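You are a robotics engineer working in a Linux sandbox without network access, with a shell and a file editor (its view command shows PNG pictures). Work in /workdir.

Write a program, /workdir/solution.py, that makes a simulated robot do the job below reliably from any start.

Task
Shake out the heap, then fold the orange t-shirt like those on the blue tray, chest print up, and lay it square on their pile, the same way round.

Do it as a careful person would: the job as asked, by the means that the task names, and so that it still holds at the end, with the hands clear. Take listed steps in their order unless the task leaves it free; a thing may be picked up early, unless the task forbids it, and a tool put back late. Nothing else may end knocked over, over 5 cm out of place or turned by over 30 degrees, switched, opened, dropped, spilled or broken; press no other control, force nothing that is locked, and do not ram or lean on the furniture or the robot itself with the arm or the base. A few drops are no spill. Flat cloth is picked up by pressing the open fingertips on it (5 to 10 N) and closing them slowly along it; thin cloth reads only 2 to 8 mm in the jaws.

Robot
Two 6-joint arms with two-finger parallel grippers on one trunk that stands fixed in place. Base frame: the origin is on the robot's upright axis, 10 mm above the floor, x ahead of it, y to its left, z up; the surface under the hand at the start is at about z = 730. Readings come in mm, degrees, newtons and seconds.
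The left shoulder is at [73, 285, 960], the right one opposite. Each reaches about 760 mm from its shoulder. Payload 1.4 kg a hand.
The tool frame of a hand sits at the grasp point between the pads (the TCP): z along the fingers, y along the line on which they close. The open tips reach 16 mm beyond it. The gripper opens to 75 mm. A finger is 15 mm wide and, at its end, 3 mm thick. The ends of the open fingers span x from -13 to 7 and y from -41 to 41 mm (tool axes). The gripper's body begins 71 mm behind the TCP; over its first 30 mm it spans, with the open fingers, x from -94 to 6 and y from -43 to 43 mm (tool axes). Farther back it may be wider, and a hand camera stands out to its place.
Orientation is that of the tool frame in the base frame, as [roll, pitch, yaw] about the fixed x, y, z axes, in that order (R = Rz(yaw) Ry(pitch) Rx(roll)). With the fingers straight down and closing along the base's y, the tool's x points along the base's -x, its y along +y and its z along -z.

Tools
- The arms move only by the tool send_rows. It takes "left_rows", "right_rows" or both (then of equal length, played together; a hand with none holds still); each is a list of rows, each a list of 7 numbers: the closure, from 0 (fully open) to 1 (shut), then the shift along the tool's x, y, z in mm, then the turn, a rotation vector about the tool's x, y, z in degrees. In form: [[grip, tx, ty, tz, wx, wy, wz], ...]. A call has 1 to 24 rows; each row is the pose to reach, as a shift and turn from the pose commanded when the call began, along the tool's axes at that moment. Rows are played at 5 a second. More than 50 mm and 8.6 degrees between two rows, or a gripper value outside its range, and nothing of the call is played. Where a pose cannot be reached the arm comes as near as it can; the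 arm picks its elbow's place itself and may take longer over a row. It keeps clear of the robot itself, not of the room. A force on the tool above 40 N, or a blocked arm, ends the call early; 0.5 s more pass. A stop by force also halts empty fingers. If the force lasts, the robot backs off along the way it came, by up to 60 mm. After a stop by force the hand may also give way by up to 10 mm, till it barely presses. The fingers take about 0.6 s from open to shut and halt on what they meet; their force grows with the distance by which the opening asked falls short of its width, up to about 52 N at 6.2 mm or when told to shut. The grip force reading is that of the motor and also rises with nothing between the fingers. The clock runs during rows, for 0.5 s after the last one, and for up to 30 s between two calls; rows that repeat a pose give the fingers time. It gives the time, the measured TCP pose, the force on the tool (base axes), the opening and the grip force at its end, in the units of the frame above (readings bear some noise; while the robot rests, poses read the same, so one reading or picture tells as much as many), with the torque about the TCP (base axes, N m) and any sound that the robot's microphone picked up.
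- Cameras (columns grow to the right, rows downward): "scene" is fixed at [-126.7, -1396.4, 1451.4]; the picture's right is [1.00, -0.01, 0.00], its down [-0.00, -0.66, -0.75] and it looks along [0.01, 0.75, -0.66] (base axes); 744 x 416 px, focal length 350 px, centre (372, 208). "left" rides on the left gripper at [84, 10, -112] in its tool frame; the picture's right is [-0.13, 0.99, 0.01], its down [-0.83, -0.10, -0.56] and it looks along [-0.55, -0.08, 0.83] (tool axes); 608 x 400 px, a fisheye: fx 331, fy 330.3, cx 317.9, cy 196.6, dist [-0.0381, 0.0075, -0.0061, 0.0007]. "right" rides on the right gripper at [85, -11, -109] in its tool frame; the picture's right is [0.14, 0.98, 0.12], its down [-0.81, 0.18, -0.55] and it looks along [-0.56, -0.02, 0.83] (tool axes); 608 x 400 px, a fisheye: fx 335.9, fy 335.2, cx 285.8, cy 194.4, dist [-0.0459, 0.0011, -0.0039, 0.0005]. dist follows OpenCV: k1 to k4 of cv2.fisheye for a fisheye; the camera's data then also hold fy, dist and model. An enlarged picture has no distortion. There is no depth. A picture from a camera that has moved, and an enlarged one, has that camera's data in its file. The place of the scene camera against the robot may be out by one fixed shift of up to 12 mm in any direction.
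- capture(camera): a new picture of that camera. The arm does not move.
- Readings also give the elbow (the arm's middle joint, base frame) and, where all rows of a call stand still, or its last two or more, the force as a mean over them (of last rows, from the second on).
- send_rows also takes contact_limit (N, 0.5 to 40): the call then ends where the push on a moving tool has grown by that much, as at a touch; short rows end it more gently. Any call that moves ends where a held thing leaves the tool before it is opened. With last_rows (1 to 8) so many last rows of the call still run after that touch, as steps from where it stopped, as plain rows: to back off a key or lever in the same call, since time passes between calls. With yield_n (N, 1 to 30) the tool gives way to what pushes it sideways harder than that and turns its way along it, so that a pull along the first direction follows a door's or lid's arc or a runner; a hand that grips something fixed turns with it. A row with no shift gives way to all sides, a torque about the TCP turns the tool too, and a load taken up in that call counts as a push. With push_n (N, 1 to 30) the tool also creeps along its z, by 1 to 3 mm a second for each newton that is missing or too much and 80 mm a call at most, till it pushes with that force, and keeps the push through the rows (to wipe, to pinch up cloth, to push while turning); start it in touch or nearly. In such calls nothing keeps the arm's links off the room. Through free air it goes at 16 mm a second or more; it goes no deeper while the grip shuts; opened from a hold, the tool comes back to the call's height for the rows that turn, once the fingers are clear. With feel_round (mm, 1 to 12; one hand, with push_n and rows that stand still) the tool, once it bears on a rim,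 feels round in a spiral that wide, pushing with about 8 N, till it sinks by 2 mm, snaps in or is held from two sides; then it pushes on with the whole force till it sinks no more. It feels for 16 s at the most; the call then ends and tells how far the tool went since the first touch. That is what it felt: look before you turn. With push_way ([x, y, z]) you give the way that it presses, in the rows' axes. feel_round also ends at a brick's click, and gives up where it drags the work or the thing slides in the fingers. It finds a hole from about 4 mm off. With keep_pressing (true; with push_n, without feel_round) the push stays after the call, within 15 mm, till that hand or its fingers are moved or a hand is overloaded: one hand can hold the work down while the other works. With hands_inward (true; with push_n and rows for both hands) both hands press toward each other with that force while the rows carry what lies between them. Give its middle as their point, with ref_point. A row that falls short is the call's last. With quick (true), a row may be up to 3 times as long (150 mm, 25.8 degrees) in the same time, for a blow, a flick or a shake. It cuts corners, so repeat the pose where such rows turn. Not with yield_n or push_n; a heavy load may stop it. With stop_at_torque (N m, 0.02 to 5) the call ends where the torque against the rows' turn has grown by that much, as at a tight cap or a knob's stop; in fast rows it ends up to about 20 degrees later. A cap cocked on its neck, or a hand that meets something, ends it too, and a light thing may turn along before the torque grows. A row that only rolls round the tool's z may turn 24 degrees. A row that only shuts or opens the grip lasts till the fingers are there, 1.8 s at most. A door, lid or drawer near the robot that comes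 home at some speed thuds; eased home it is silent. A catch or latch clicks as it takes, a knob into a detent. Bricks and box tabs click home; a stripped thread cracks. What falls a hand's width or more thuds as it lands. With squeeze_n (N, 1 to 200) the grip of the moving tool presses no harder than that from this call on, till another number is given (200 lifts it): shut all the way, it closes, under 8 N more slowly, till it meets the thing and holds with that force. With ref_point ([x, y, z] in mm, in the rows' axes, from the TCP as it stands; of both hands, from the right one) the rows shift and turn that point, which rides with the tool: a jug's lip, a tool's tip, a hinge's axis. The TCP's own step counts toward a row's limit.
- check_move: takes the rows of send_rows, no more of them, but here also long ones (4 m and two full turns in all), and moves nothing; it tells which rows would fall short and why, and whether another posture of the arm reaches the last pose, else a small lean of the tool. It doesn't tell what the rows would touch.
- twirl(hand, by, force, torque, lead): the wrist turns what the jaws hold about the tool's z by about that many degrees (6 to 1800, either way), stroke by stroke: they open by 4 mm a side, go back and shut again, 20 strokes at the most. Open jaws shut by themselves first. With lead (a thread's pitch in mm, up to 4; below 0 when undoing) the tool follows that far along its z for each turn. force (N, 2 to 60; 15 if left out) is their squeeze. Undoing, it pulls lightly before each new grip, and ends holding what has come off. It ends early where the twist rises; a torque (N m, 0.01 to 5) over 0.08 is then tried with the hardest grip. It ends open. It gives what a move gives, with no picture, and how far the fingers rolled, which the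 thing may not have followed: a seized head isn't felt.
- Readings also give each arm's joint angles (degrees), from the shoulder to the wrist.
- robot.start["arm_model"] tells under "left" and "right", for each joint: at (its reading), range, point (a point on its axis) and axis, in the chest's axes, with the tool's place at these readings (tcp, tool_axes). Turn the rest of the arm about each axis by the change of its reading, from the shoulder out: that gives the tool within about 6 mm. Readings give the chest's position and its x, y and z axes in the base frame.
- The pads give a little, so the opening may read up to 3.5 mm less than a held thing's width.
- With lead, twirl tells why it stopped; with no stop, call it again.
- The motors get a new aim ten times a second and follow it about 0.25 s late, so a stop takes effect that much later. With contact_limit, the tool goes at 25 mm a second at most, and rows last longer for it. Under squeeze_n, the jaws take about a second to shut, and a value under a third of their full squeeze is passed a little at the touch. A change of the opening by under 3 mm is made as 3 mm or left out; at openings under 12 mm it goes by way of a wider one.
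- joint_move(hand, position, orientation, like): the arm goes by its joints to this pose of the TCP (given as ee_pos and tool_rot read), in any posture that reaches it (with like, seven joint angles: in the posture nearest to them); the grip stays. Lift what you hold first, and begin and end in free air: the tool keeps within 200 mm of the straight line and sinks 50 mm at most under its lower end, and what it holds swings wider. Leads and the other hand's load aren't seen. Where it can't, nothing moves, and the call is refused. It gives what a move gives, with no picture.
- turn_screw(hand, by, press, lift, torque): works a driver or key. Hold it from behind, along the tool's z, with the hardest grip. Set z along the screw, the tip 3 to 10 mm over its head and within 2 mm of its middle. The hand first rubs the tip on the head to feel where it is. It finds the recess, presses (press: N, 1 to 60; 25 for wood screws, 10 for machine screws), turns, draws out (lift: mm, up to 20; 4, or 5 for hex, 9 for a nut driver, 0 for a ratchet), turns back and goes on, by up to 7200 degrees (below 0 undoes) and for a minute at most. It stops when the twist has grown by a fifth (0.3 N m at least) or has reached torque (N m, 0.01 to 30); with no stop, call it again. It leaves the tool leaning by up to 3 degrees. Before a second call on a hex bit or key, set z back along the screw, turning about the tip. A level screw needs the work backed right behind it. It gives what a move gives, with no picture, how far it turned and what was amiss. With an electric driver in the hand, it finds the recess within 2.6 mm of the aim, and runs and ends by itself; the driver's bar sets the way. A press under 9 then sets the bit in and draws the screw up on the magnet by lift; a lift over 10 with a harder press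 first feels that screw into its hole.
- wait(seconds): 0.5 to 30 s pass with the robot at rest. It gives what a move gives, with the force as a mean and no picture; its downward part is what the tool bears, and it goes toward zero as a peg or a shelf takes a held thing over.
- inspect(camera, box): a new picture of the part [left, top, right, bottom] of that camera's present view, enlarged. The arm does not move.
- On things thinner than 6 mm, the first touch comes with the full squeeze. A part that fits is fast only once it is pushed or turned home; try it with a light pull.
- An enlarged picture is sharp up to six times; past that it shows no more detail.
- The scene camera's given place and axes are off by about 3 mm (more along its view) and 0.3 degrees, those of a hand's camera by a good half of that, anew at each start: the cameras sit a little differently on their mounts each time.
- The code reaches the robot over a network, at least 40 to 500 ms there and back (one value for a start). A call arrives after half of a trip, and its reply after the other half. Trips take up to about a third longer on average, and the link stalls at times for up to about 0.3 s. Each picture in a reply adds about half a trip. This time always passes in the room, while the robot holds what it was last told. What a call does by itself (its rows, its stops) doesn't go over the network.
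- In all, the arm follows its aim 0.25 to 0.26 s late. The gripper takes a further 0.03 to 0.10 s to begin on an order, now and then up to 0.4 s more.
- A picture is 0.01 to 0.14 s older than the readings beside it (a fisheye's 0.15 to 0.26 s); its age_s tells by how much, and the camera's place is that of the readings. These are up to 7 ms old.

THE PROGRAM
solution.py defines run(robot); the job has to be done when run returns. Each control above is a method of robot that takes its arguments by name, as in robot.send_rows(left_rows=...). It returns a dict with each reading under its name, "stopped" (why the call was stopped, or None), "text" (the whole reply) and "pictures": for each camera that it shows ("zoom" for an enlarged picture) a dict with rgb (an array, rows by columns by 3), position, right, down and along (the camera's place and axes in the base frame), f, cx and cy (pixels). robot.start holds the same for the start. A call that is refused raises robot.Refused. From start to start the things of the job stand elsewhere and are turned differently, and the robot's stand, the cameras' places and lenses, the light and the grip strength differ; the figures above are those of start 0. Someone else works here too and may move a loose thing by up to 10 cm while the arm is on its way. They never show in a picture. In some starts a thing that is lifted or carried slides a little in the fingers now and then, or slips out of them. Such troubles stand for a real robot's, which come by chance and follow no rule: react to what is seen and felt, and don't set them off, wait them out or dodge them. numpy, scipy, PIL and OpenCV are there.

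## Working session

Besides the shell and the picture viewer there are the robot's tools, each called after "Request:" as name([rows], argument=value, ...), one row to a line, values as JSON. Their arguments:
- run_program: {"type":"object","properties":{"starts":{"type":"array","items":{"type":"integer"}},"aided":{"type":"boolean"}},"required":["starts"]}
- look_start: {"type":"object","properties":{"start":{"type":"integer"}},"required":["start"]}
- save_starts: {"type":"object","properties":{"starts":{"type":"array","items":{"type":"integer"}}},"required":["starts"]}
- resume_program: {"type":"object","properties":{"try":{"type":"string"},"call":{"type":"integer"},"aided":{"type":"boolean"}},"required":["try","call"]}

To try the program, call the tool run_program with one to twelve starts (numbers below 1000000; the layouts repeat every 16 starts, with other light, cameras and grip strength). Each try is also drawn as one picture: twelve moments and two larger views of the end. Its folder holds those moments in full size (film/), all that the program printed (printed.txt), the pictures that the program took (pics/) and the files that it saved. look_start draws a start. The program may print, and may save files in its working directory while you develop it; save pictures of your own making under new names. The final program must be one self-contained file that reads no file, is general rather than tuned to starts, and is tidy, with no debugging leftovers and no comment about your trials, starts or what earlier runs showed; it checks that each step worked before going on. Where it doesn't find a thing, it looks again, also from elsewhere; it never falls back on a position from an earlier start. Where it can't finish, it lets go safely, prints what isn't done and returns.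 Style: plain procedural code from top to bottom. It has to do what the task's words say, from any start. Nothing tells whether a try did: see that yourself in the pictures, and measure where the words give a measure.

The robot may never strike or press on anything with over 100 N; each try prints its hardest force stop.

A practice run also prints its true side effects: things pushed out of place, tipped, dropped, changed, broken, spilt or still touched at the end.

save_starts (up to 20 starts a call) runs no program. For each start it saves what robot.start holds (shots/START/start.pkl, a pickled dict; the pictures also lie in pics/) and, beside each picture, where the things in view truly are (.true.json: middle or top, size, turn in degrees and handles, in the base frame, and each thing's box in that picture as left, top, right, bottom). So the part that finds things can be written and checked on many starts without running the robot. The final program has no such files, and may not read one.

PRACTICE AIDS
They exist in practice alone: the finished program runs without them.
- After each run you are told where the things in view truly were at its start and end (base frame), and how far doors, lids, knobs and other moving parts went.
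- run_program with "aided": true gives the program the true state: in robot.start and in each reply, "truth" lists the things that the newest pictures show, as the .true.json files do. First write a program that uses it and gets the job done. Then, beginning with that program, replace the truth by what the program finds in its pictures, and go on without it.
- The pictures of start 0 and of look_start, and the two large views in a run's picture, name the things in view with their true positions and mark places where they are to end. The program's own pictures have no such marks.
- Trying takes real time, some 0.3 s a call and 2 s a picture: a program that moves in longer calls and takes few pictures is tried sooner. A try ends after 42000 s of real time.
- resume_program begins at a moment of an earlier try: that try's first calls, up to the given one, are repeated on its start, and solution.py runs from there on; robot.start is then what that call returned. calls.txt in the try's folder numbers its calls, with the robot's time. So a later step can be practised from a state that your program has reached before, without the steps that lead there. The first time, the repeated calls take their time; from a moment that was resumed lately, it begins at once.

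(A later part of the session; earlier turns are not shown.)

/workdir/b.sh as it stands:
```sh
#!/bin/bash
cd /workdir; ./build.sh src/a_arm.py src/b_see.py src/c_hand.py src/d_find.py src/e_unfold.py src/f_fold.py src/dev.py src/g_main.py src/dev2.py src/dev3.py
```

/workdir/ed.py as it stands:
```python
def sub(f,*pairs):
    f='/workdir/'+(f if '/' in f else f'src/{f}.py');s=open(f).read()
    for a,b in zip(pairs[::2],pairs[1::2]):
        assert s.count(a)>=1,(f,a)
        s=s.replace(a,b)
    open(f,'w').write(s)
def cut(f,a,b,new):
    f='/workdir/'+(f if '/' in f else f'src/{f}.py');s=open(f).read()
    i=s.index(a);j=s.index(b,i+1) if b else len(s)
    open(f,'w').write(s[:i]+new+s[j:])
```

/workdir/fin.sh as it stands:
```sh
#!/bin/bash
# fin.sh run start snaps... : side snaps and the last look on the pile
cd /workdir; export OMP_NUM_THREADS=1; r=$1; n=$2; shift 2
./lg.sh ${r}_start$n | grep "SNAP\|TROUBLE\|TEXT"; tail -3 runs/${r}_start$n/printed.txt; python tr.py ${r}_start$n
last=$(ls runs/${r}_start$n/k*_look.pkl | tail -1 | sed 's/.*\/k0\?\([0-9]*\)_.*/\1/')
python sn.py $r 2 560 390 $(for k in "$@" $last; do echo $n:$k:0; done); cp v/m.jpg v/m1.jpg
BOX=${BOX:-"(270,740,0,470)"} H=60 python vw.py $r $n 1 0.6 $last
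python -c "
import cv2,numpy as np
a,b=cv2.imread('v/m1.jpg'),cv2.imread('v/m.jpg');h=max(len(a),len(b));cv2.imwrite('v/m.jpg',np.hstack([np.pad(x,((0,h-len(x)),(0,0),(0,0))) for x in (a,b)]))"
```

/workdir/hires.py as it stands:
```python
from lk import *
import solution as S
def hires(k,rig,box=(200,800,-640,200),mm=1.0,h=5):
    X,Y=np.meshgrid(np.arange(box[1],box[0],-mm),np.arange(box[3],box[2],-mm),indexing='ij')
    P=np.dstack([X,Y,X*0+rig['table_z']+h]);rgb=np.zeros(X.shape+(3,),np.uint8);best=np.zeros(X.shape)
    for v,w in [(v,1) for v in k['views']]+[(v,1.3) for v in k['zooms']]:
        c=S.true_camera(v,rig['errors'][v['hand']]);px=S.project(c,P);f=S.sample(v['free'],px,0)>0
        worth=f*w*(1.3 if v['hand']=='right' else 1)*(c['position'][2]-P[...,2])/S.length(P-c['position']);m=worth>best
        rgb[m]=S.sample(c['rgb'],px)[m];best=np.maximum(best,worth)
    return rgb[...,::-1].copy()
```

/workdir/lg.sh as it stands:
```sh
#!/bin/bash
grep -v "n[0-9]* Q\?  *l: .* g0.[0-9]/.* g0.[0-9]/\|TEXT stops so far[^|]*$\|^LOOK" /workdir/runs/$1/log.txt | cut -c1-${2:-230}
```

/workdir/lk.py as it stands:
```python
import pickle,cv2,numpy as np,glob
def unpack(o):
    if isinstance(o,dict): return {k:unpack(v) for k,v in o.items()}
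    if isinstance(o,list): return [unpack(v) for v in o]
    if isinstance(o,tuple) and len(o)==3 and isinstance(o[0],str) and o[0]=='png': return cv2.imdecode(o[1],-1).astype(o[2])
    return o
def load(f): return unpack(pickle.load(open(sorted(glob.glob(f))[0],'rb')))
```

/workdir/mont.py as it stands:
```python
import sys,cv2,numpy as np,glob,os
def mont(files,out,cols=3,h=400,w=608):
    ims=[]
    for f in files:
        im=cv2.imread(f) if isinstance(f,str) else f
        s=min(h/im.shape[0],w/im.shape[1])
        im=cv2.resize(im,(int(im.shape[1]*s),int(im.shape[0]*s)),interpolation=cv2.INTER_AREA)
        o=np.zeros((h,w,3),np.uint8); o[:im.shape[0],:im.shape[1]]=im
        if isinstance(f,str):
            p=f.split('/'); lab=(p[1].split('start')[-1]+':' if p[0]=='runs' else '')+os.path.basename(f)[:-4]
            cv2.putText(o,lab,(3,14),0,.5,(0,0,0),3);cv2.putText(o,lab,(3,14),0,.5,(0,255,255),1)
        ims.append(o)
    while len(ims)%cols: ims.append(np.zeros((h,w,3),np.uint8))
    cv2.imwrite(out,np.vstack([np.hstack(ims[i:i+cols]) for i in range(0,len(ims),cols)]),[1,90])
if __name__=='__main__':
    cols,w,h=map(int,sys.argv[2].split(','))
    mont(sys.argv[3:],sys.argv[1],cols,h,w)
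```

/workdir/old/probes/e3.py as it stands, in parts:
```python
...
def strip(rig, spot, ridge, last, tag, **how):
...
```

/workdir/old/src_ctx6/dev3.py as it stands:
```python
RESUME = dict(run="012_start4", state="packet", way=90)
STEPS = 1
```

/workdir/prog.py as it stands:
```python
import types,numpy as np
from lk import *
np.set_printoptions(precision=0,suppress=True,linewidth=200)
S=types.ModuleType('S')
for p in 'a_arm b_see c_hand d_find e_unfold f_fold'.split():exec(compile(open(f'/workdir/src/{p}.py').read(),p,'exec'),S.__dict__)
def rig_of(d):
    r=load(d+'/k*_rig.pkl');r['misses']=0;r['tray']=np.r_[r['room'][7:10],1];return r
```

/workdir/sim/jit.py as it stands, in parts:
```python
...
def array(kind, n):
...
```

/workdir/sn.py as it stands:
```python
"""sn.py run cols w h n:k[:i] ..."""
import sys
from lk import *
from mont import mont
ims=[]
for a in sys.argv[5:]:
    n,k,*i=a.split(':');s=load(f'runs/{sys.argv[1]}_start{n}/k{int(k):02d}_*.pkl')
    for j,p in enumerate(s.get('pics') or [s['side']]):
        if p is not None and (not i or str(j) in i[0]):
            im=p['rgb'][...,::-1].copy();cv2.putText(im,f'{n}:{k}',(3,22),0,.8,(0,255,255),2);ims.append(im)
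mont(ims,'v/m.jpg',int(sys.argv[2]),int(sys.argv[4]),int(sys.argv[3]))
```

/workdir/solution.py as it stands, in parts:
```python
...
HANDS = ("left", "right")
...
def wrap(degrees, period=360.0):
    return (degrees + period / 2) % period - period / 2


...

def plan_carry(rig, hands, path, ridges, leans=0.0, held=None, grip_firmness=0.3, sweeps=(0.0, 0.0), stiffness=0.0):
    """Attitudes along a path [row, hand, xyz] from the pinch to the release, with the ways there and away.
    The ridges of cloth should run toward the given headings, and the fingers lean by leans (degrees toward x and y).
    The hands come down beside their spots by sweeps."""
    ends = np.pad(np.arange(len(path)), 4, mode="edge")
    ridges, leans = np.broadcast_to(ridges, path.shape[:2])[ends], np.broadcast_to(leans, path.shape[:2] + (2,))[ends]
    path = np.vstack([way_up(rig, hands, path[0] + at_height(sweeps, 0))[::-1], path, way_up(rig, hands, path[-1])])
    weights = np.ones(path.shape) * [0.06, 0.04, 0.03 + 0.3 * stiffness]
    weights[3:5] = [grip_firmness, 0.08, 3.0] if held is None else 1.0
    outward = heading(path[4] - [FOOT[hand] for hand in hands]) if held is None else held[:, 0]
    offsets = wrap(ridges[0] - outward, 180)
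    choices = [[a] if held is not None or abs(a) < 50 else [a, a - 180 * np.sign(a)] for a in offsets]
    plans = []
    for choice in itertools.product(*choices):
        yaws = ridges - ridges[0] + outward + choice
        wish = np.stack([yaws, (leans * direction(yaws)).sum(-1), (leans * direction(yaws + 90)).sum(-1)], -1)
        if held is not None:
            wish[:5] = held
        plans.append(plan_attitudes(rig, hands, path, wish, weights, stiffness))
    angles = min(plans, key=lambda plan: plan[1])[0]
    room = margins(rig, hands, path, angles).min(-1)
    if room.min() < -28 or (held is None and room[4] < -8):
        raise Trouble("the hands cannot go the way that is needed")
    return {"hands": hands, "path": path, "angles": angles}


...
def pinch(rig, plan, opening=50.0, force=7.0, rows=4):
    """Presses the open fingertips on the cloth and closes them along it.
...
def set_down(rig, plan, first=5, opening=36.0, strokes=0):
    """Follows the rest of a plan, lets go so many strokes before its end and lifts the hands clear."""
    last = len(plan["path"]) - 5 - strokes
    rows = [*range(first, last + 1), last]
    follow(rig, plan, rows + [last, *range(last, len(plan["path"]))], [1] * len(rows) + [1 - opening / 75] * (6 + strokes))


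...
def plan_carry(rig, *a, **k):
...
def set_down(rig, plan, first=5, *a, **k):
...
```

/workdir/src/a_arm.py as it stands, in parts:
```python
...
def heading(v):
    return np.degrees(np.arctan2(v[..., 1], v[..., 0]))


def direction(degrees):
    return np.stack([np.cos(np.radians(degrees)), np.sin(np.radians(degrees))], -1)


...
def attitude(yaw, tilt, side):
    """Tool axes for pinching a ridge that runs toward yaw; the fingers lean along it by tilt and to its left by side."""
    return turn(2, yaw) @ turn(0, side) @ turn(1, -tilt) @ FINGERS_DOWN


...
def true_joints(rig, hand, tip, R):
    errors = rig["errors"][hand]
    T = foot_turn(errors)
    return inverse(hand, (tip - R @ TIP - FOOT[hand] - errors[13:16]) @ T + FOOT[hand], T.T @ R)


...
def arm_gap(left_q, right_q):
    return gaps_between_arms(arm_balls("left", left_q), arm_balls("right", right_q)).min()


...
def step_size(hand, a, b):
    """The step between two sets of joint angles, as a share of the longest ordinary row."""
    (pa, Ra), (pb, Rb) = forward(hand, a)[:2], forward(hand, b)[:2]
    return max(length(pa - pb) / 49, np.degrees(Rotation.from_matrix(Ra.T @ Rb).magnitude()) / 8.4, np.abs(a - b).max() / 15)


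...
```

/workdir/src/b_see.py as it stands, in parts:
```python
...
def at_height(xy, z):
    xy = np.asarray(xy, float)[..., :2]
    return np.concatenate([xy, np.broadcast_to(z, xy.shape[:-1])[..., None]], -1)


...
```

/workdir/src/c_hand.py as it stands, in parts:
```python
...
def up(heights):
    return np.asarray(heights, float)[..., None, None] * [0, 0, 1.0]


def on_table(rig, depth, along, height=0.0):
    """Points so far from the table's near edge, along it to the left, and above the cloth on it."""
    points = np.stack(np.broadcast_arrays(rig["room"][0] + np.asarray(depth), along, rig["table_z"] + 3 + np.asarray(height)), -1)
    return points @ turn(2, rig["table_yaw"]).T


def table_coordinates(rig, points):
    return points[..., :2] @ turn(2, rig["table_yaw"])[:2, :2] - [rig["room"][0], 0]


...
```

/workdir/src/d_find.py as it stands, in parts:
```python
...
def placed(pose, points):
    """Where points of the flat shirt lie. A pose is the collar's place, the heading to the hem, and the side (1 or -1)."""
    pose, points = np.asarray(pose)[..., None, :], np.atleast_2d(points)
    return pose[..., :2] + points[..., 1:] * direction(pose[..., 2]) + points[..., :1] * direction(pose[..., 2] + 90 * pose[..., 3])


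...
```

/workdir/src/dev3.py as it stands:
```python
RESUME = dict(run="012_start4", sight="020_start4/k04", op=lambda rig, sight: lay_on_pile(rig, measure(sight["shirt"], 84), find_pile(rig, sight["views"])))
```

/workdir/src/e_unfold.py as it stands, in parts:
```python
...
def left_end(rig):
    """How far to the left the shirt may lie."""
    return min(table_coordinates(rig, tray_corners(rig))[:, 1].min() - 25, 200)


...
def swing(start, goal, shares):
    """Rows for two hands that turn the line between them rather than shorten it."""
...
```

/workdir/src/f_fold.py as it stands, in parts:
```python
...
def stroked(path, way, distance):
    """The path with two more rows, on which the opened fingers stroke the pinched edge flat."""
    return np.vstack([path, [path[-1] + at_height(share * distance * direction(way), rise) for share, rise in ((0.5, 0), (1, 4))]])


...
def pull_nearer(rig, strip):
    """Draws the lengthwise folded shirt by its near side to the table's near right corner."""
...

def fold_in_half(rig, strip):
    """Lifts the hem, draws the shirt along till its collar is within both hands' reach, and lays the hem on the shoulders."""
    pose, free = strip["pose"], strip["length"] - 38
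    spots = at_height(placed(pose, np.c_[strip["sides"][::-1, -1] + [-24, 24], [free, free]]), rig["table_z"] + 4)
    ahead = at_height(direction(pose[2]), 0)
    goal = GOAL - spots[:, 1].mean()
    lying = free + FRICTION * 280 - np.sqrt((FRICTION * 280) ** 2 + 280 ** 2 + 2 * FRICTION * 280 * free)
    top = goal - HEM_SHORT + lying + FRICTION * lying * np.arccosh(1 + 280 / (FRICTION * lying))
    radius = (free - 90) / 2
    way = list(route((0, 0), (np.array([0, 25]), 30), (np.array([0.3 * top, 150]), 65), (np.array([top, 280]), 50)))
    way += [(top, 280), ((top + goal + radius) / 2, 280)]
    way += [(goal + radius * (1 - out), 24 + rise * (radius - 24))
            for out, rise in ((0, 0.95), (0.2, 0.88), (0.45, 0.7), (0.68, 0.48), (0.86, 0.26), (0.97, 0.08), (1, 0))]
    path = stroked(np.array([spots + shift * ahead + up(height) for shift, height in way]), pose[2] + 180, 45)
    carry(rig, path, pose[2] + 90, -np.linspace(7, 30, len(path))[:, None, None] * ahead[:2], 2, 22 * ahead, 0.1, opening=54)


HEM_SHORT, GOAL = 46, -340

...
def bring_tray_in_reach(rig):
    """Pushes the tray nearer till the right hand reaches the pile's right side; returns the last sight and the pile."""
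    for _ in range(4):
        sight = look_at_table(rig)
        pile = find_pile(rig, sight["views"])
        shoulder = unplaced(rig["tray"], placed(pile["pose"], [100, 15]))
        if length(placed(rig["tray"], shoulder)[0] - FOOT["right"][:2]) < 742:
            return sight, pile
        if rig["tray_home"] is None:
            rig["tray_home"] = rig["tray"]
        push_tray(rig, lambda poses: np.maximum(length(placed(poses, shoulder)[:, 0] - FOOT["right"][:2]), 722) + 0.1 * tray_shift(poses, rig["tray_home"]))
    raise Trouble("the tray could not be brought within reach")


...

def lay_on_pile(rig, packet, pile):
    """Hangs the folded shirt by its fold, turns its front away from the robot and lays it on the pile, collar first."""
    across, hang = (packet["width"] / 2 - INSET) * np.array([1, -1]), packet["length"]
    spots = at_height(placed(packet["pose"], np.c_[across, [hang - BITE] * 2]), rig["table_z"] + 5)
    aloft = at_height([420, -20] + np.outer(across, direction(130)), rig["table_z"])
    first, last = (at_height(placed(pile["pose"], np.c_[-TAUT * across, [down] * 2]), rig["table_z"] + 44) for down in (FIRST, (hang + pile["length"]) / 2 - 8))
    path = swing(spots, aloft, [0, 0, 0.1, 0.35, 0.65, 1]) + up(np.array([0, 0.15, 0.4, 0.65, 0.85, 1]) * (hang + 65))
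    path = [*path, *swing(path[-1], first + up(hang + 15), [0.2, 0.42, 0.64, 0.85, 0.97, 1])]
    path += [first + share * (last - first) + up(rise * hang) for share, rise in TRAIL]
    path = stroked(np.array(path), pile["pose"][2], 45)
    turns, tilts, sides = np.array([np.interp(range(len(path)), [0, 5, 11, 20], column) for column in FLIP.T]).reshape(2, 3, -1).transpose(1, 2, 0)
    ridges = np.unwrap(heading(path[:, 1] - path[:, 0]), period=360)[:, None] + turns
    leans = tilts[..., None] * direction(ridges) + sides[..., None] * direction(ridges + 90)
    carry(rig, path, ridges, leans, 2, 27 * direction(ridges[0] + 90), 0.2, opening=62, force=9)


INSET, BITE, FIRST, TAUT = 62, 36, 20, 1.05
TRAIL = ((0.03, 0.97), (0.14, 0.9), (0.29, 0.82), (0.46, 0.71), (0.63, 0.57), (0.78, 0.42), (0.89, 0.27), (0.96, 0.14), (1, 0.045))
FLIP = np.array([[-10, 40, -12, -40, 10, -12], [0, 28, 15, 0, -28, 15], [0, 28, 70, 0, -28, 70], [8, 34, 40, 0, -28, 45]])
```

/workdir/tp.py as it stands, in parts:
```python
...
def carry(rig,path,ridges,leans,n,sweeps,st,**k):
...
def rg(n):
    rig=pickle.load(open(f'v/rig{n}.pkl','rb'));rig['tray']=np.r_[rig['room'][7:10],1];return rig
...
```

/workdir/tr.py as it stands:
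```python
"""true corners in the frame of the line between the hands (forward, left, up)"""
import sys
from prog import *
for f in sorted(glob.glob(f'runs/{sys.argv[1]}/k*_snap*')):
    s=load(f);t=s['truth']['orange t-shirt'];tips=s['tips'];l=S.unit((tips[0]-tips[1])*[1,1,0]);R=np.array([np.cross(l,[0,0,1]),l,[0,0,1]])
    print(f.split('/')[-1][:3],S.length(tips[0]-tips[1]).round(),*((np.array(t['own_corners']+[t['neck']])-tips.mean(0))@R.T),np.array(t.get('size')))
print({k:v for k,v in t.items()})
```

```bash
cd /workdir && export OMP_NUM_THREADS=1 PYTHONPATH=/workdir; python - <<'E'
from ed import *
cut('f_fold','def lay_on_pile',None,'''def lay_on_pile(rig, packet, pile):
    """Hangs the folded shirt by its fold, turns its front away from the robot, swings it out and lays it on the pile, collar first."""
    across, hang = (packet["width"] / 2 - INSETS) * [1, -1], packet["length"] + 5
    spots = at_height(placed(packet["pose"], np.c_[across, [packet["length"] - BITE] * 2]), rig["table_z"] + 5)
    end = (packet["length"] + ROLL + pile["length"]) / 2 - 26
    trail = [at_height(placed(pile["pose"], np.c_[-across - [TAUT, -TAUT], [end - ahead] * 2]), rig["table_z"] + 44 + rise * hang) for ahead, rise in TRAIL]
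    path = swing(spots, at_height(trail[0], spots[0, 2]), LIFT[0]) + up(LIFT[1] * (trail[0] - spots)[0, 2])
    path = stroked(np.vstack([path, trail]), pile["pose"][2] + np.array([-15, 25]), 45)
    turns, tilts, sides = np.array([np.interp(range(len(path)), [0, 6, 14, 20], column) for column in FLIP.T]).reshape(2, 3, -1).transpose(1, 2, 0)
    ridges = np.unwrap(heading(path[:, 1] - path[:, 0]), period=360)[:, None] + turns
    leans = tilts[..., None] * direction(ridges) + sides[..., None] * direction(ridges + 90)
    carry(rig, path, ridges, leans, 2, 25 * direction(ridges[0] + 90), 0.2, opening=58, force=9)


INSETS, BITE, ROLL, TAUT = np.array([46, 33]), 30, 28, 9
LIFT = np.array([[0, 0, 0.02, 0.08, 0.19, 0.34, 0.52, 0.7, 0.85, 0.95], [0, 0.12, 0.34, 0.58, 0.8, 0.95, 1, 1, 1, 1]])
TRAIL = ((125, 1.17), (155, 1.17), (196, 1.17), (250, 1.18), (285, 1.18), (270, 1.03), (225, 0.76), (158, 0.53), (86, 0.33), (26, 0.17), (0, 0.05))
FLIP = np.array([[-8, 34, -12, -40, -5, -12], [0, 22, 15, 0, -22, 15], [0, 22, 65, 0, -22, 65], [5, 26, 40, 10, -20, 45]])
''')
sub('f_fold','def fold_in_half(rig, strip):','def fold_in_half(rig, strip, wanted):','goal - HEM_SHORT + lying','goal - (2 * wanted + 29 - strip["length"]) + lying','HEM_SHORT, GOAL = 46, -340','GOAL = -340',
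 '[100, 15]))','[105, 35]))','< 742','< 722','), 722)','), 700)')
sub('g_main','fold_in_half(rig, strip)','fold_in_half(rig, strip, size[0] - ROLL)')
E
cat > t3.py <<'E'
import tp
from tp import *
np.set_printoptions(linewidth=250)
tc=S.carry
for n in (2,3,4,5,6,7,10):
    rig=rg(n);tp.res=[]
    c=S.on_table(rig,478-131,(rig['room'][2]+S.left_end(rig))/2+25-360);strip=dict(pose=np.r_[c[:2],rig['table_yaw']+90,1],length=665,sides=np.array([[-131.]*9,[131.]*9]))
    def cr(rig,path,ridges,stiffness,**k):
        global E;E=path[-1]
    S.carry=cr;S.pull_nearer(rig,strip);S.carry=tc
    hd=S.heading(E[0]-E[1]);c=E[1,:2]-85*S.direction(hd)-113*S.direction(hd+90);strip['pose']=np.r_[c,hd,1]
    S.fold_in_half(rig,strip,314);print(n,'half',np.array(tp.res[-1]),strip['pose'],S.table_coordinates(rig,c)[1]-rig['room'][2])
    pk=dict(pose=np.r_[c+(S.GOAL-40-c[1])*S.direction(hd),hd,1],length=316,width=266)
    for yaw in (-15,10):
        x=rig['tray'][0]+20;sh=S.placed([x,0,yaw,1],[-105,135])[0];y=np.sqrt(715**2-(sh[0]-60)**2)-300-sh[1]
        pile=dict(pose=np.r_[S.placed([x,y,yaw,1],[0,171])[0],180+yaw,1],length=342)
        S.lay_on_pile(rig,pk,pile);a=tp.P['angles'];p=tp.P['path']
        q=[S.true_joints(rig,h,p[:,i],S.attitude(*a[:,i].T)) for i,h in enumerate(S.HANDS)]
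        print('  lay',np.array([x,y,yaw]),np.array(tp.res[-1][:3]),a[4].ravel(),a[10].ravel(),a[18].ravel(),a[24].ravel(),[k for k in range(4,25) if S.arm_gap(q[0][k+1],q[1][k])<8 or max(S.step_size(h,*q[i][k:k+2]) for i,h in enumerate(S.HANDS))>2.95])
E
python t3.py
```

```text
Traceback (most recent call last):
  File "/workdir/t3.py", line 1, in <module>
    import tp
  File "/workdir/tp.py", line 1, in <module>
    from prog import *
  File "/workdir/prog.py", line 2, in <module>
    from lk import *
  File "/workdir/lk.py", line 1, in <module>
    import pickle,cv2,numpy as np,glob
ModuleNotFoundError: No module named 'cv2'
```

```bash
cd /workdir && export OMP_NUM_THREADS=1; python t3.py
```

```text
2 half [  7.  25.  -0.   9.  12.  12.  12.   7.  30.  37. -41. -13.] [ 391. -574.   82.    1.] -14.454975730780575
  lay [472. 332. -15.] [ 4.  6. 14.] [ -2.  35. -12. 143.  -7.  11.] [-46.  29.  20. 128.   9. -48.] [-92.  23.  56.  93.  19. -92.] [-74.  18.  34.  96.  17. -34.] [4, 5]
  lay [472. 220.  10.] [ 6. 17. -5.] [-21.  46. -12. 138. -13.  11.] [-50.  34.  16. 136.   2. -45.] [-84.  34.  54. 110.   8. -83.] [-83.  39.  21. 114.   2. -45.] [4, 5]
3 half [  6.  25.  -1.  10.   6.  16.   6.   8.  36.  45. -41. -21.] [ 436. -559.   87.    1.] 13.338213517985196
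  lay [502. 298. -15.] [ 6. 19. 11.] [ -0.  37. -12. -16.  28. -12.] [-47.  30.  21. -36.  14.  52.] [-94.  25.  59. -76.   6.  83.] [-80.  21.  43. -58.   2.  55.] [4, 5]
  lay [502. 178.  10.] [ 7. 24. -4.] [-16.  45. -12. -31.  37. -12.] [-48.  35.  17. -35.  23.  47.] [-84.  33.  54. -65.  16.  81.] [-82.  37.  24. -58.  20.  49.] [4, 5]
4 half [  7.  30.   0.   7.  10.  12.  10.   6.  30.  36. -43. -14.] [ 388. -595.   82.    1.] -16.404960585683284
  lay [540. 250. -15.] [ 6. 14.  9.] [ -7.  42. -12. 142. -11.  11.] [-51.  32.  18. 128.   5. -48.] [-96.  29.  62.  93.  14. -90.] [-84.  27.  43.  94.   5. -50.] [4, 5]
  lay [540. 116.  10.] [ 6. 17. -3.] [-19.  45. -12. 138. -17.  11.] [-49.  35.  15. 136.  -3. -45.] [-83.  33.  55. 109.   3. -81.] [-79.  35.  28. 115.  -1. -49.] [4, 5]
5 half [  7.  32.   1.   4.   3.  15.   3.   4.  27.  33. -39. -17.] [ 391. -644.   82.    1.] -15.319320168208606
  lay [535. 256. -15.] [ 5. 10.  8.] [ -8.  41. -12. 144. -15.  11.] [-52.  30.  18. 130.   1. -48.] [-96.  28.  61.  95.  11. -90.] [-85.  26.  42.  96.   2. -50.] [4, 5]
  lay [535. 124.  10.] [ 6. 14. -4.] [-20.  45. -12. 140. -20.  11.] [-50.  35.  15. 138.  -5. -44.] [-84.  33.  55. 111.   1. -81.] [-80.  35.  26. 117.  -4. -49.] [4, 5]
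6 half [  8.  26.  -1.  14.  12.  12.  12.   7.  35.  34. -42. -14.] [ 413. -570.   84.    1.] 13.05747281926051
  lay [521. 276. -15.] [ 6. 16. 11.] [ -2.  42. -12. 143.  -7.  11.] [-47.  34.  20. 128.   9. -47.] [-93.  29.  64.  90.  18. -88.] [-80.  26.  45.  93.  10. -45.] [4, 5]
  lay [521. 150.  10.] [ 7. 22. -4.] [-17.  46. -12. 138. -12.  12.] [-48.  37.  17. 136.   3. -45.] [-83.  33.  55. 106.   8. -78.] [-80.  36.  28. 113.   4. -49.] [4, 5]
7 half [  7.  22.   1.   8.   8.  10.   8.   5.  32.  31. -42. -15.] [ 391. -645.   82.    1.] -16.713916970897344
  lay [584. 180. -15.] [ 6. 17.  3.] [-13.  45. -12. 141. -15.  11.] [-56.  35.  21. 127.   1. -48.] [-99.  30.  75.  91.   9. -88.] [-94.  34.  45.  93.   1. -50.] [4, 5]
  lay [584.  16.  10.] [ 6. 18. -4.] [-20.  46. -12. 138. -20.  11.] [-51.  41.  23. 135.  -6. -44.] [-84.  34.  65. 108.  -0. -78.] [-79.  37.  44. 115.  -4. -49.] [4, 5, 6, 7]
10 half [  7.  26.  -0.  10.  11.  14.  11.   6.  34.  37. -42. -14.] [ 390. -613.   82.    1.] 11.192461970648424
  lay [514. 285. -15.] [ 6. 20. 11.] [ -5.  42. -12. -23.  30. -12.] [-49.  35.  24. -40.  15.  54.] [-93.  29.  66. -77.   6.  87.] [-81.  26.  45. -65.   7.  66.] [4, 5]
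  lay [514. 161.  10.] [ 6. 25. -4.] [-20.  46. -12. -35.  38. -12.] [-50.  38.  21. -36.  24.  50.] [-83.  33.  55. -64.  17.  86.] [-80.  36.  29. -58.  21.  49.] [4, 5]
```

```bash
cd /workdir && export OMP_NUM_THREADS=1; python - <<'E'
from ed import *
sub('c_hand','stiffness=0.0):\n    """Att','stiffness=0.0, either_way=True):\n    """Att','offsets = wrap(ridges[0] - outward, 180)','offsets = wrap(ridges[0] - outward, 180 if either_way else 360)','if held is not None or abs(a) < 50 else','if held is not None or abs(a) < 50 or not either_way else')
sub('f_fold','''    carry(rig, path, ridges, leans, 2, 25 * direction(ridges[0] + 90), 0.2, opening=58, force=9)''','''    plan = plan_carry(rig, HANDS, path, ridges, leans, sweeps=25 * direction(ridges[0] + [90, -90]), stiffness=0.2, either_way=False)
    pinch(rig, plan, opening=58, force=9)
    set_down(rig, plan, strokes=2)''',
'[[-8, 34, -12, -40, -5, -12], [0, 22, 15, 0, -22, 15], [0, 22, 65, 0, -22, 65], [5, 26, 40, 10, -20, 45]]','[[-8, 34, -12, 142, 0, 12], [0, 22, 15, 180, 22, -15], [0, 22, 65, 180, 22, -65], [5, 26, 40, 190, 20, -45]]')
open('src/dev3.py','w').write('RESUME = dict(run="012_start4", state="strip", way=92.8)\nput_tray_back = lambda rig: True\nSTEPS = 3\n')
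E
python t3.py | cut -c1-150 | sed -n '4,6p;19,21p'; ./b.sh; tail -5 solution.py
```

```text
    RESUME["op"](rig, sight)
    look(rig)
RESUME = dict(run="012_start4", state="strip", way=92.8)
put_tray_back = lambda rig: True
STEPS = 3
Traceback (most recent call last):
  File "/workdir/t3.py", line 17, in <module>
    S.lay_on_pile(rig,pk,pile);a=tp.P['angles'];p=tp.P['path']
    ~~~~~~~~~~~~~^^^^^^^^^^^^^
  File "f_fold", line 145, in lay_on_pile
  File "c_hand", line 127, in pinch
  File "c_hand", line 115, in approach
  File "c_hand", line 108, in travel
KeyError: 'aim'
```

Request:
resume_program(try="015_start4", call=357, aided=true)

```text
start 4: the program ran to its end; ended at 570 s after 170 calls; force stops 0; side effects: shirt tray was pushed out of place; picture: runs/023_start4/film.png
truly, at the start (base frame, mm): orange t-shirt middle [501.0, -322.0, 776.0], its own corners (two of the hem, then the upper outer ends) [[457.0, -378.0, 735.0], [474.0, -330.0, 735.0], [590.0, -371.0, 740.0], [442.0, -411.0, 735.0]], the middle of its top edge [418.0, -236.0, 737.0], 13% lying open
truly, at the end (base frame, mm): orange t-shirt middle [479.0, 260.0, 787.0], its own corners (two of the hem, then the upper outer ends) [[683.0, 328.0, 774.0], [634.0, 118.0, 785.0], [541.0, 278.0, 787.0], [556.0, 227.0, 781.0]], the middle of its top edge [638.0, 233.0, 784.0], 28% lying open; folded orange t-shirt middle [501.0, 244.0, 765.0]
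```

```bash
cd /workdir && export OMP_NUM_THREADS=1; ./lg.sh 023_start4 | cut -c1-210 | grep -v TRAY; ./fin.sh 023 4 | tail -4; cp v/m.jpg v/m2.jpg;  BOX="(200,670,-500,-30)" H=15 python vw.py 023 4 1 1.0 5;  python -c "
import cv2,numpy as np
a,b=cv2.imread('v/m2.jpg'),cv2.imread('v/m.jpg');a[:b.shape[0],600:600+b.shape[1]]=b;cv2.imwrite('v/m.jpg',a)"
```

```text
PILE [677.7 377.6 188.6   1. ] (np.float64(342.1677288202408), np.float64(264.9906630264376))
STATE strip 92.8 None
NEAT [ 610.7 -540.7   91.1    1. ] 668 260 1.014 [-133. -129. -128. -127. -130. -130. -131. -130. -129. -129. -130. -129. -132. -130. -129.  123.  127.  128.  127.  131.  130.  131.  134.  134.  133.  132.  131
STRICT True
PLAN pull_nearer 14 10.0 0 9 [ 493.6   85.3  734.6  502.  -457.7  734.6] [-89.3   0.6   0.  -89.3   0.3   0. ] [ 364.    44.4  747.6  287.8 -497.3  747.6] [-96.3   0.5   0.  -96.3   0.3   0. ]
[435.4 +5.9 w3/46] send_rows n15 Q  l: [491.2  83.6 923.2] F[-6.3  3.8 -1.8] g46.5/0.1 r: [ 500.  -465.5  922.2] F[-0.8  0.  -0.9] g46.5/0.1
[443.4 +8.0 w121/168] send_rows n13 Q  l: [499.6  75.7 754.5] F[-0.3 -0.2  6.7] g6.5/23.6 r: [ 508.  -468.6  753.1] F[0.2 1.2 4.7] g5.0/14.8
[451.2 +7.8 w99/267] send_rows n12 Q  l: [370.4  28.3 930.1] F[-2.8  4.4 -1.5] g36.3/0.1 r: [ 300.4 -522.7  927.9] F[-1.9  2.6 -2.1] g36.0/0.0
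STATE strip 92.8 None
NEAT [ 365.2 -591.9   80.5    1. ] 665 259 1.012 [-127. -127. -126. -128. -129. -130. -130. -127. -127. -130. -129. -130. -131. -132. -136.  121.  126.  126.  127.  130.  130.  131.  131.  132.  132.  132.  131
STRICT True
PLAN fold_in_half 27 6.0 4 95 [366.7  44.  734.6 578.5   8.7 734.6] [-8.9 28.3 -7.  -1.4 34.7 -6.9] [ 299.  -361.7  762.6  510.8 -397.1  762.6] [-11.7  14.8 -50.    1.4  24.2 -14.7]
[468.9 +4.8 w3/295] send_rows n9 Q  l: [374.6  57.5 927. ] F[-0.1  0.1  1.3] g53.9/0.1 r: [552.5  21.9 923.4] F[3.2 1.9 1.6] g53.6/0.1
[476.9 +8.0 w159/454] send_rows n13 Q  l: [368.7  42.9 759.3] F[-0.5  2.5  8.2] g8.1/17.1 r: [577.1  24.8 760.1] F[-1.5 -0.2  5. ] g4.7/54.8
[481.3 +4.4 w83/537] send_rows n19 Q  l: [ 302.1 -317.5  788.3] F[-2.6  6.   2.2] g6.5/8.5 r: [ 518.9 -349.3  780.3] F[-2.   0.3  1.5] g3.7/54.7
SNAP 4 fold_in_half [ 305.5 -318.9  762.8  521.4 -348.6  760.8]
[484.4 +3.1 w42/589] send_rows n9 Q  l: [ 287.9 -331.   961.1] F[ 3.4 -5.8  1.4] g35.6/0.2 r: [ 508.7 -395.2  951.6] F[-5.5  0.2 -2.2] g35.6/0.0
STATE packet 92.8 None
NEAT [ 390.  -391.6   79.1    1. ] 345 266 1.023 [-134. -132. -132. -135. -138. -132. -133.  132.  132.  133.  136.  135.  133.  133.]
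STRICT True
PLAN push_tray 28 9.0 4 0 [623.2 551.1 732.6] [  8.9  34.5 -15. ] [665.4 377.6 732.6] [-8.3 27.8  1.8]
[518.1 +1.6 w1/644] send_rows n5 Q  l: [610.7 564.7 757.1] F[-7.4 -5.6  3.4] g0.0/42.6
[523.1 +5.0 w20/663] send_rows n22   l: [661.5 364.9 758.4] F[-0.1  3.8  4. ] g0.0/42.7
[525.4 +2.3 w5/668] send_rows n5 Q  l: [637.9 393.5 919.4] F[-6.8 -1.9 -1.9] g0.0/42.1
PLAN lay_on_pile 31 3.0 4 95 [ 363.9  -65.4  735.6  548.3 -100.6  735.6] [-11.1  40.2 -12.1 140.5 -13.   11.4] [316.7 392.9 796.1 267.6 161.6 796.1] [-79.   20.3  25.9  98.3  10.3 -21.3]
[545.4 +7.5 w4/694] send_rows n20 Q  l: [364.1 -39.7 929. ] F[ 0.1 -0.5  0.6] g58.0/0.0 r: [548.4 -82.5 925.1] F[0.3 0.2 0.7] g58.0/0.1
[549.3 +3.9 w60/754] send_rows n13 Q  l: [363.7 -67.9 765.3] F[ 1.5  1.2 11. ] g5.6/39.3 r: [553.5 -84.3 756.8] F[0.9 1.2 8. ] g7.1/44.3
[554.3 +5.0 w109/863] send_rows n22 Q  l: [353.6 376.4 815.6] F[-0.3 -0.9  2.7] g3.7/55.3 r: [305.7 183.8 818.2] F[ 0.4 -5.2  0.6] g6.2/39.5
SNAP 8 lay_on_pile [363.2 366.6 797.  319.1 176.4 797.7]
[557.8 +3.5 w54/935] send_rows n9 Q  l: [332.5 406.9 984.8] F[-2.6  0.  -2.7] g35.6/0.0 r: [254.1 158.3 984.1] F[-0.9 -2.4 -0.6] g36.3/0.0
SNAP 8 lay_on_pile [363.2 366.6 797.  319.1 176.4 797.7]
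k04 218.0 [23. 40.  3.] [ 13. -48.  13.] [121.  88. -23.] [100. -48.  -4.] [-10.  28. -27.] None
k08 195.0 [319. 133. -22.] [319. -84. -11.] [191.  51.  -9.] [218.   6. -16.] [297.  30. -13.] None
{'name': 'orange t-shirt', 'centre': [478.0, 260.0, 788.0], 'corners': [[612.0, 62.0, 775.0], [670.0, 366.0, 773.0], [358.0, 401.0, 794.0], [313.0, 155.0, 807.0]], 'top_z': 817.0, 'own_corners': [[682.0, 329.0, 775.0], [633.0, 118.0, 786.0], [539.0, 278.0, 788.0], [555.0, 228.0, 781.0]], 'lies_open': 0.28, 'neck': [637.0, 234.0, 784.0]}
```

View /workdir/v/m.jpg

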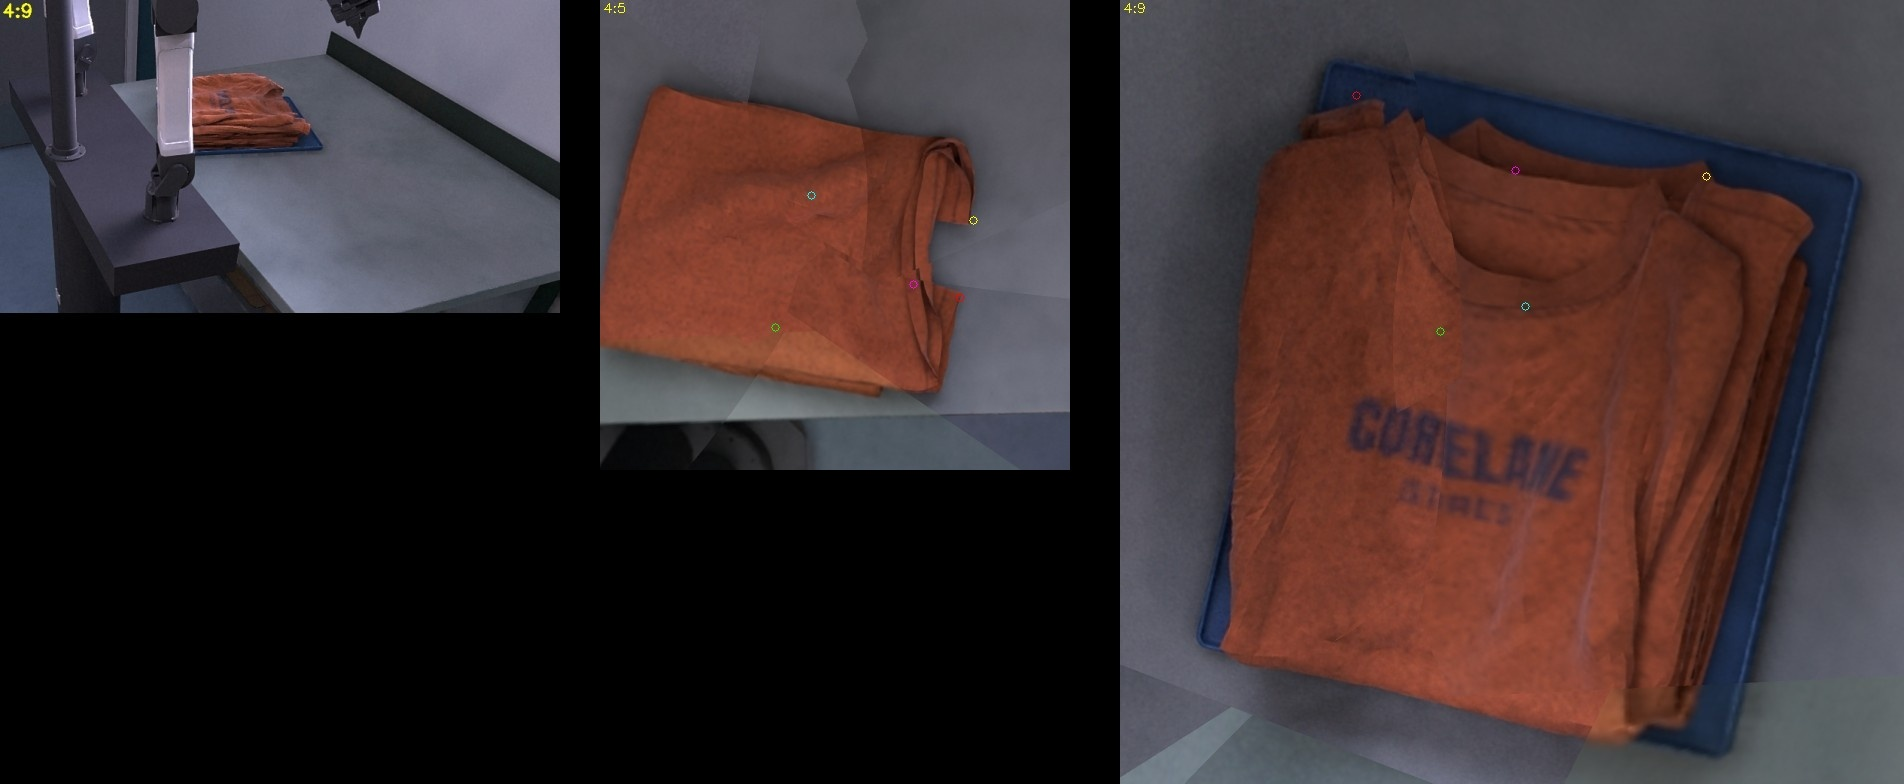

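```bash
cd /workdir && export OMP_NUM_THREADS=1; ls runs/01[5678]_start4/k*; cat > q.py <<'E'
from hires import *
from mont import mont
rig=load('runs/015_start4/k00_rig.pkl');ims=[]
L=lambda r:sorted(glob.glob(f'runs/{r}_start4/k*_look.pkl'))
for f,box,h in [(L('015')[5],(200,700,-400,100),15)]+[(L(r)[-1],(250,750,-30,470),55) for r in ('015','016','017','018')]:
    k=load(f);ims.append(cv2.resize(hires(k,rig,box,.7,h),(380,380),interpolation=cv2.INTER_AREA))
cv2.imwrite('v/m.jpg',np.hstack(ims))
E
python q.py
```

```text
runs/015_start4/k00_rig.pkl
runs/015_start4/k01_look.pkl
runs/015_start4/k02_look.pkl
runs/015_start4/k03_look.pkl
runs/015_start4/k04_snap_fold_near_side.pkl
runs/015_start4/k05_look.pkl
runs/015_start4/k06_look.pkl
runs/015_start4/k07_snap_fold_in_half.pkl
runs/015_start4/k08_snap_fold_in_half.pkl
runs/015_start4/k09_look.pkl
runs/015_start4/k10_look.pkl
runs/015_start4/k11_look.pkl
runs/015_start4/k12_look.pkl
runs/016_start4/k00_rig.pkl
runs/016_start4/k01_look.pkl
runs/016_start4/k02_look.pkl
runs/016_start4/k03_look.pkl
runs/016_start4/k04_look.pkl
runs/016_start4/k05_look.pkl
runs/016_start4/k06_look.pkl
runs/016_start4/k07_look.pkl
runs/017_start4/k00_rig.pkl
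runs/017_start4/k01_look.pkl
runs/017_start4/k02_look.pkl
runs/017_start4/k03_look.pkl
runs/017_start4/k04_look.pkl
runs/017_start4/k05_look.pkl
runs/017_start4/k06_look.pkl
runs/017_start4/k07_look.pkl
runs/018_start4/k00_rig.pkl
runs/018_start4/k01_look.pkl
runs/018_start4/k02_look.pkl
runs/018_start4/k03_look.pkl
runs/018_start4/k04_look.pkl
runs/018_start4/k05_snap_lay_on_pile.pkl
runs/018_start4/k06_snap_lay_on_pile.pkl
runs/018_start4/k07_snap_lay_on_pile.pkl
runs/018_start4/k08_snap_lay_on_pile.pkl
runs/018_start4/k09_snap_lay_on_pile.pkl
runs/018_start4/k10_look.pkl
runs/018_start4/k11_look.pkl
runs/018_start4/k12_look.pkl
```

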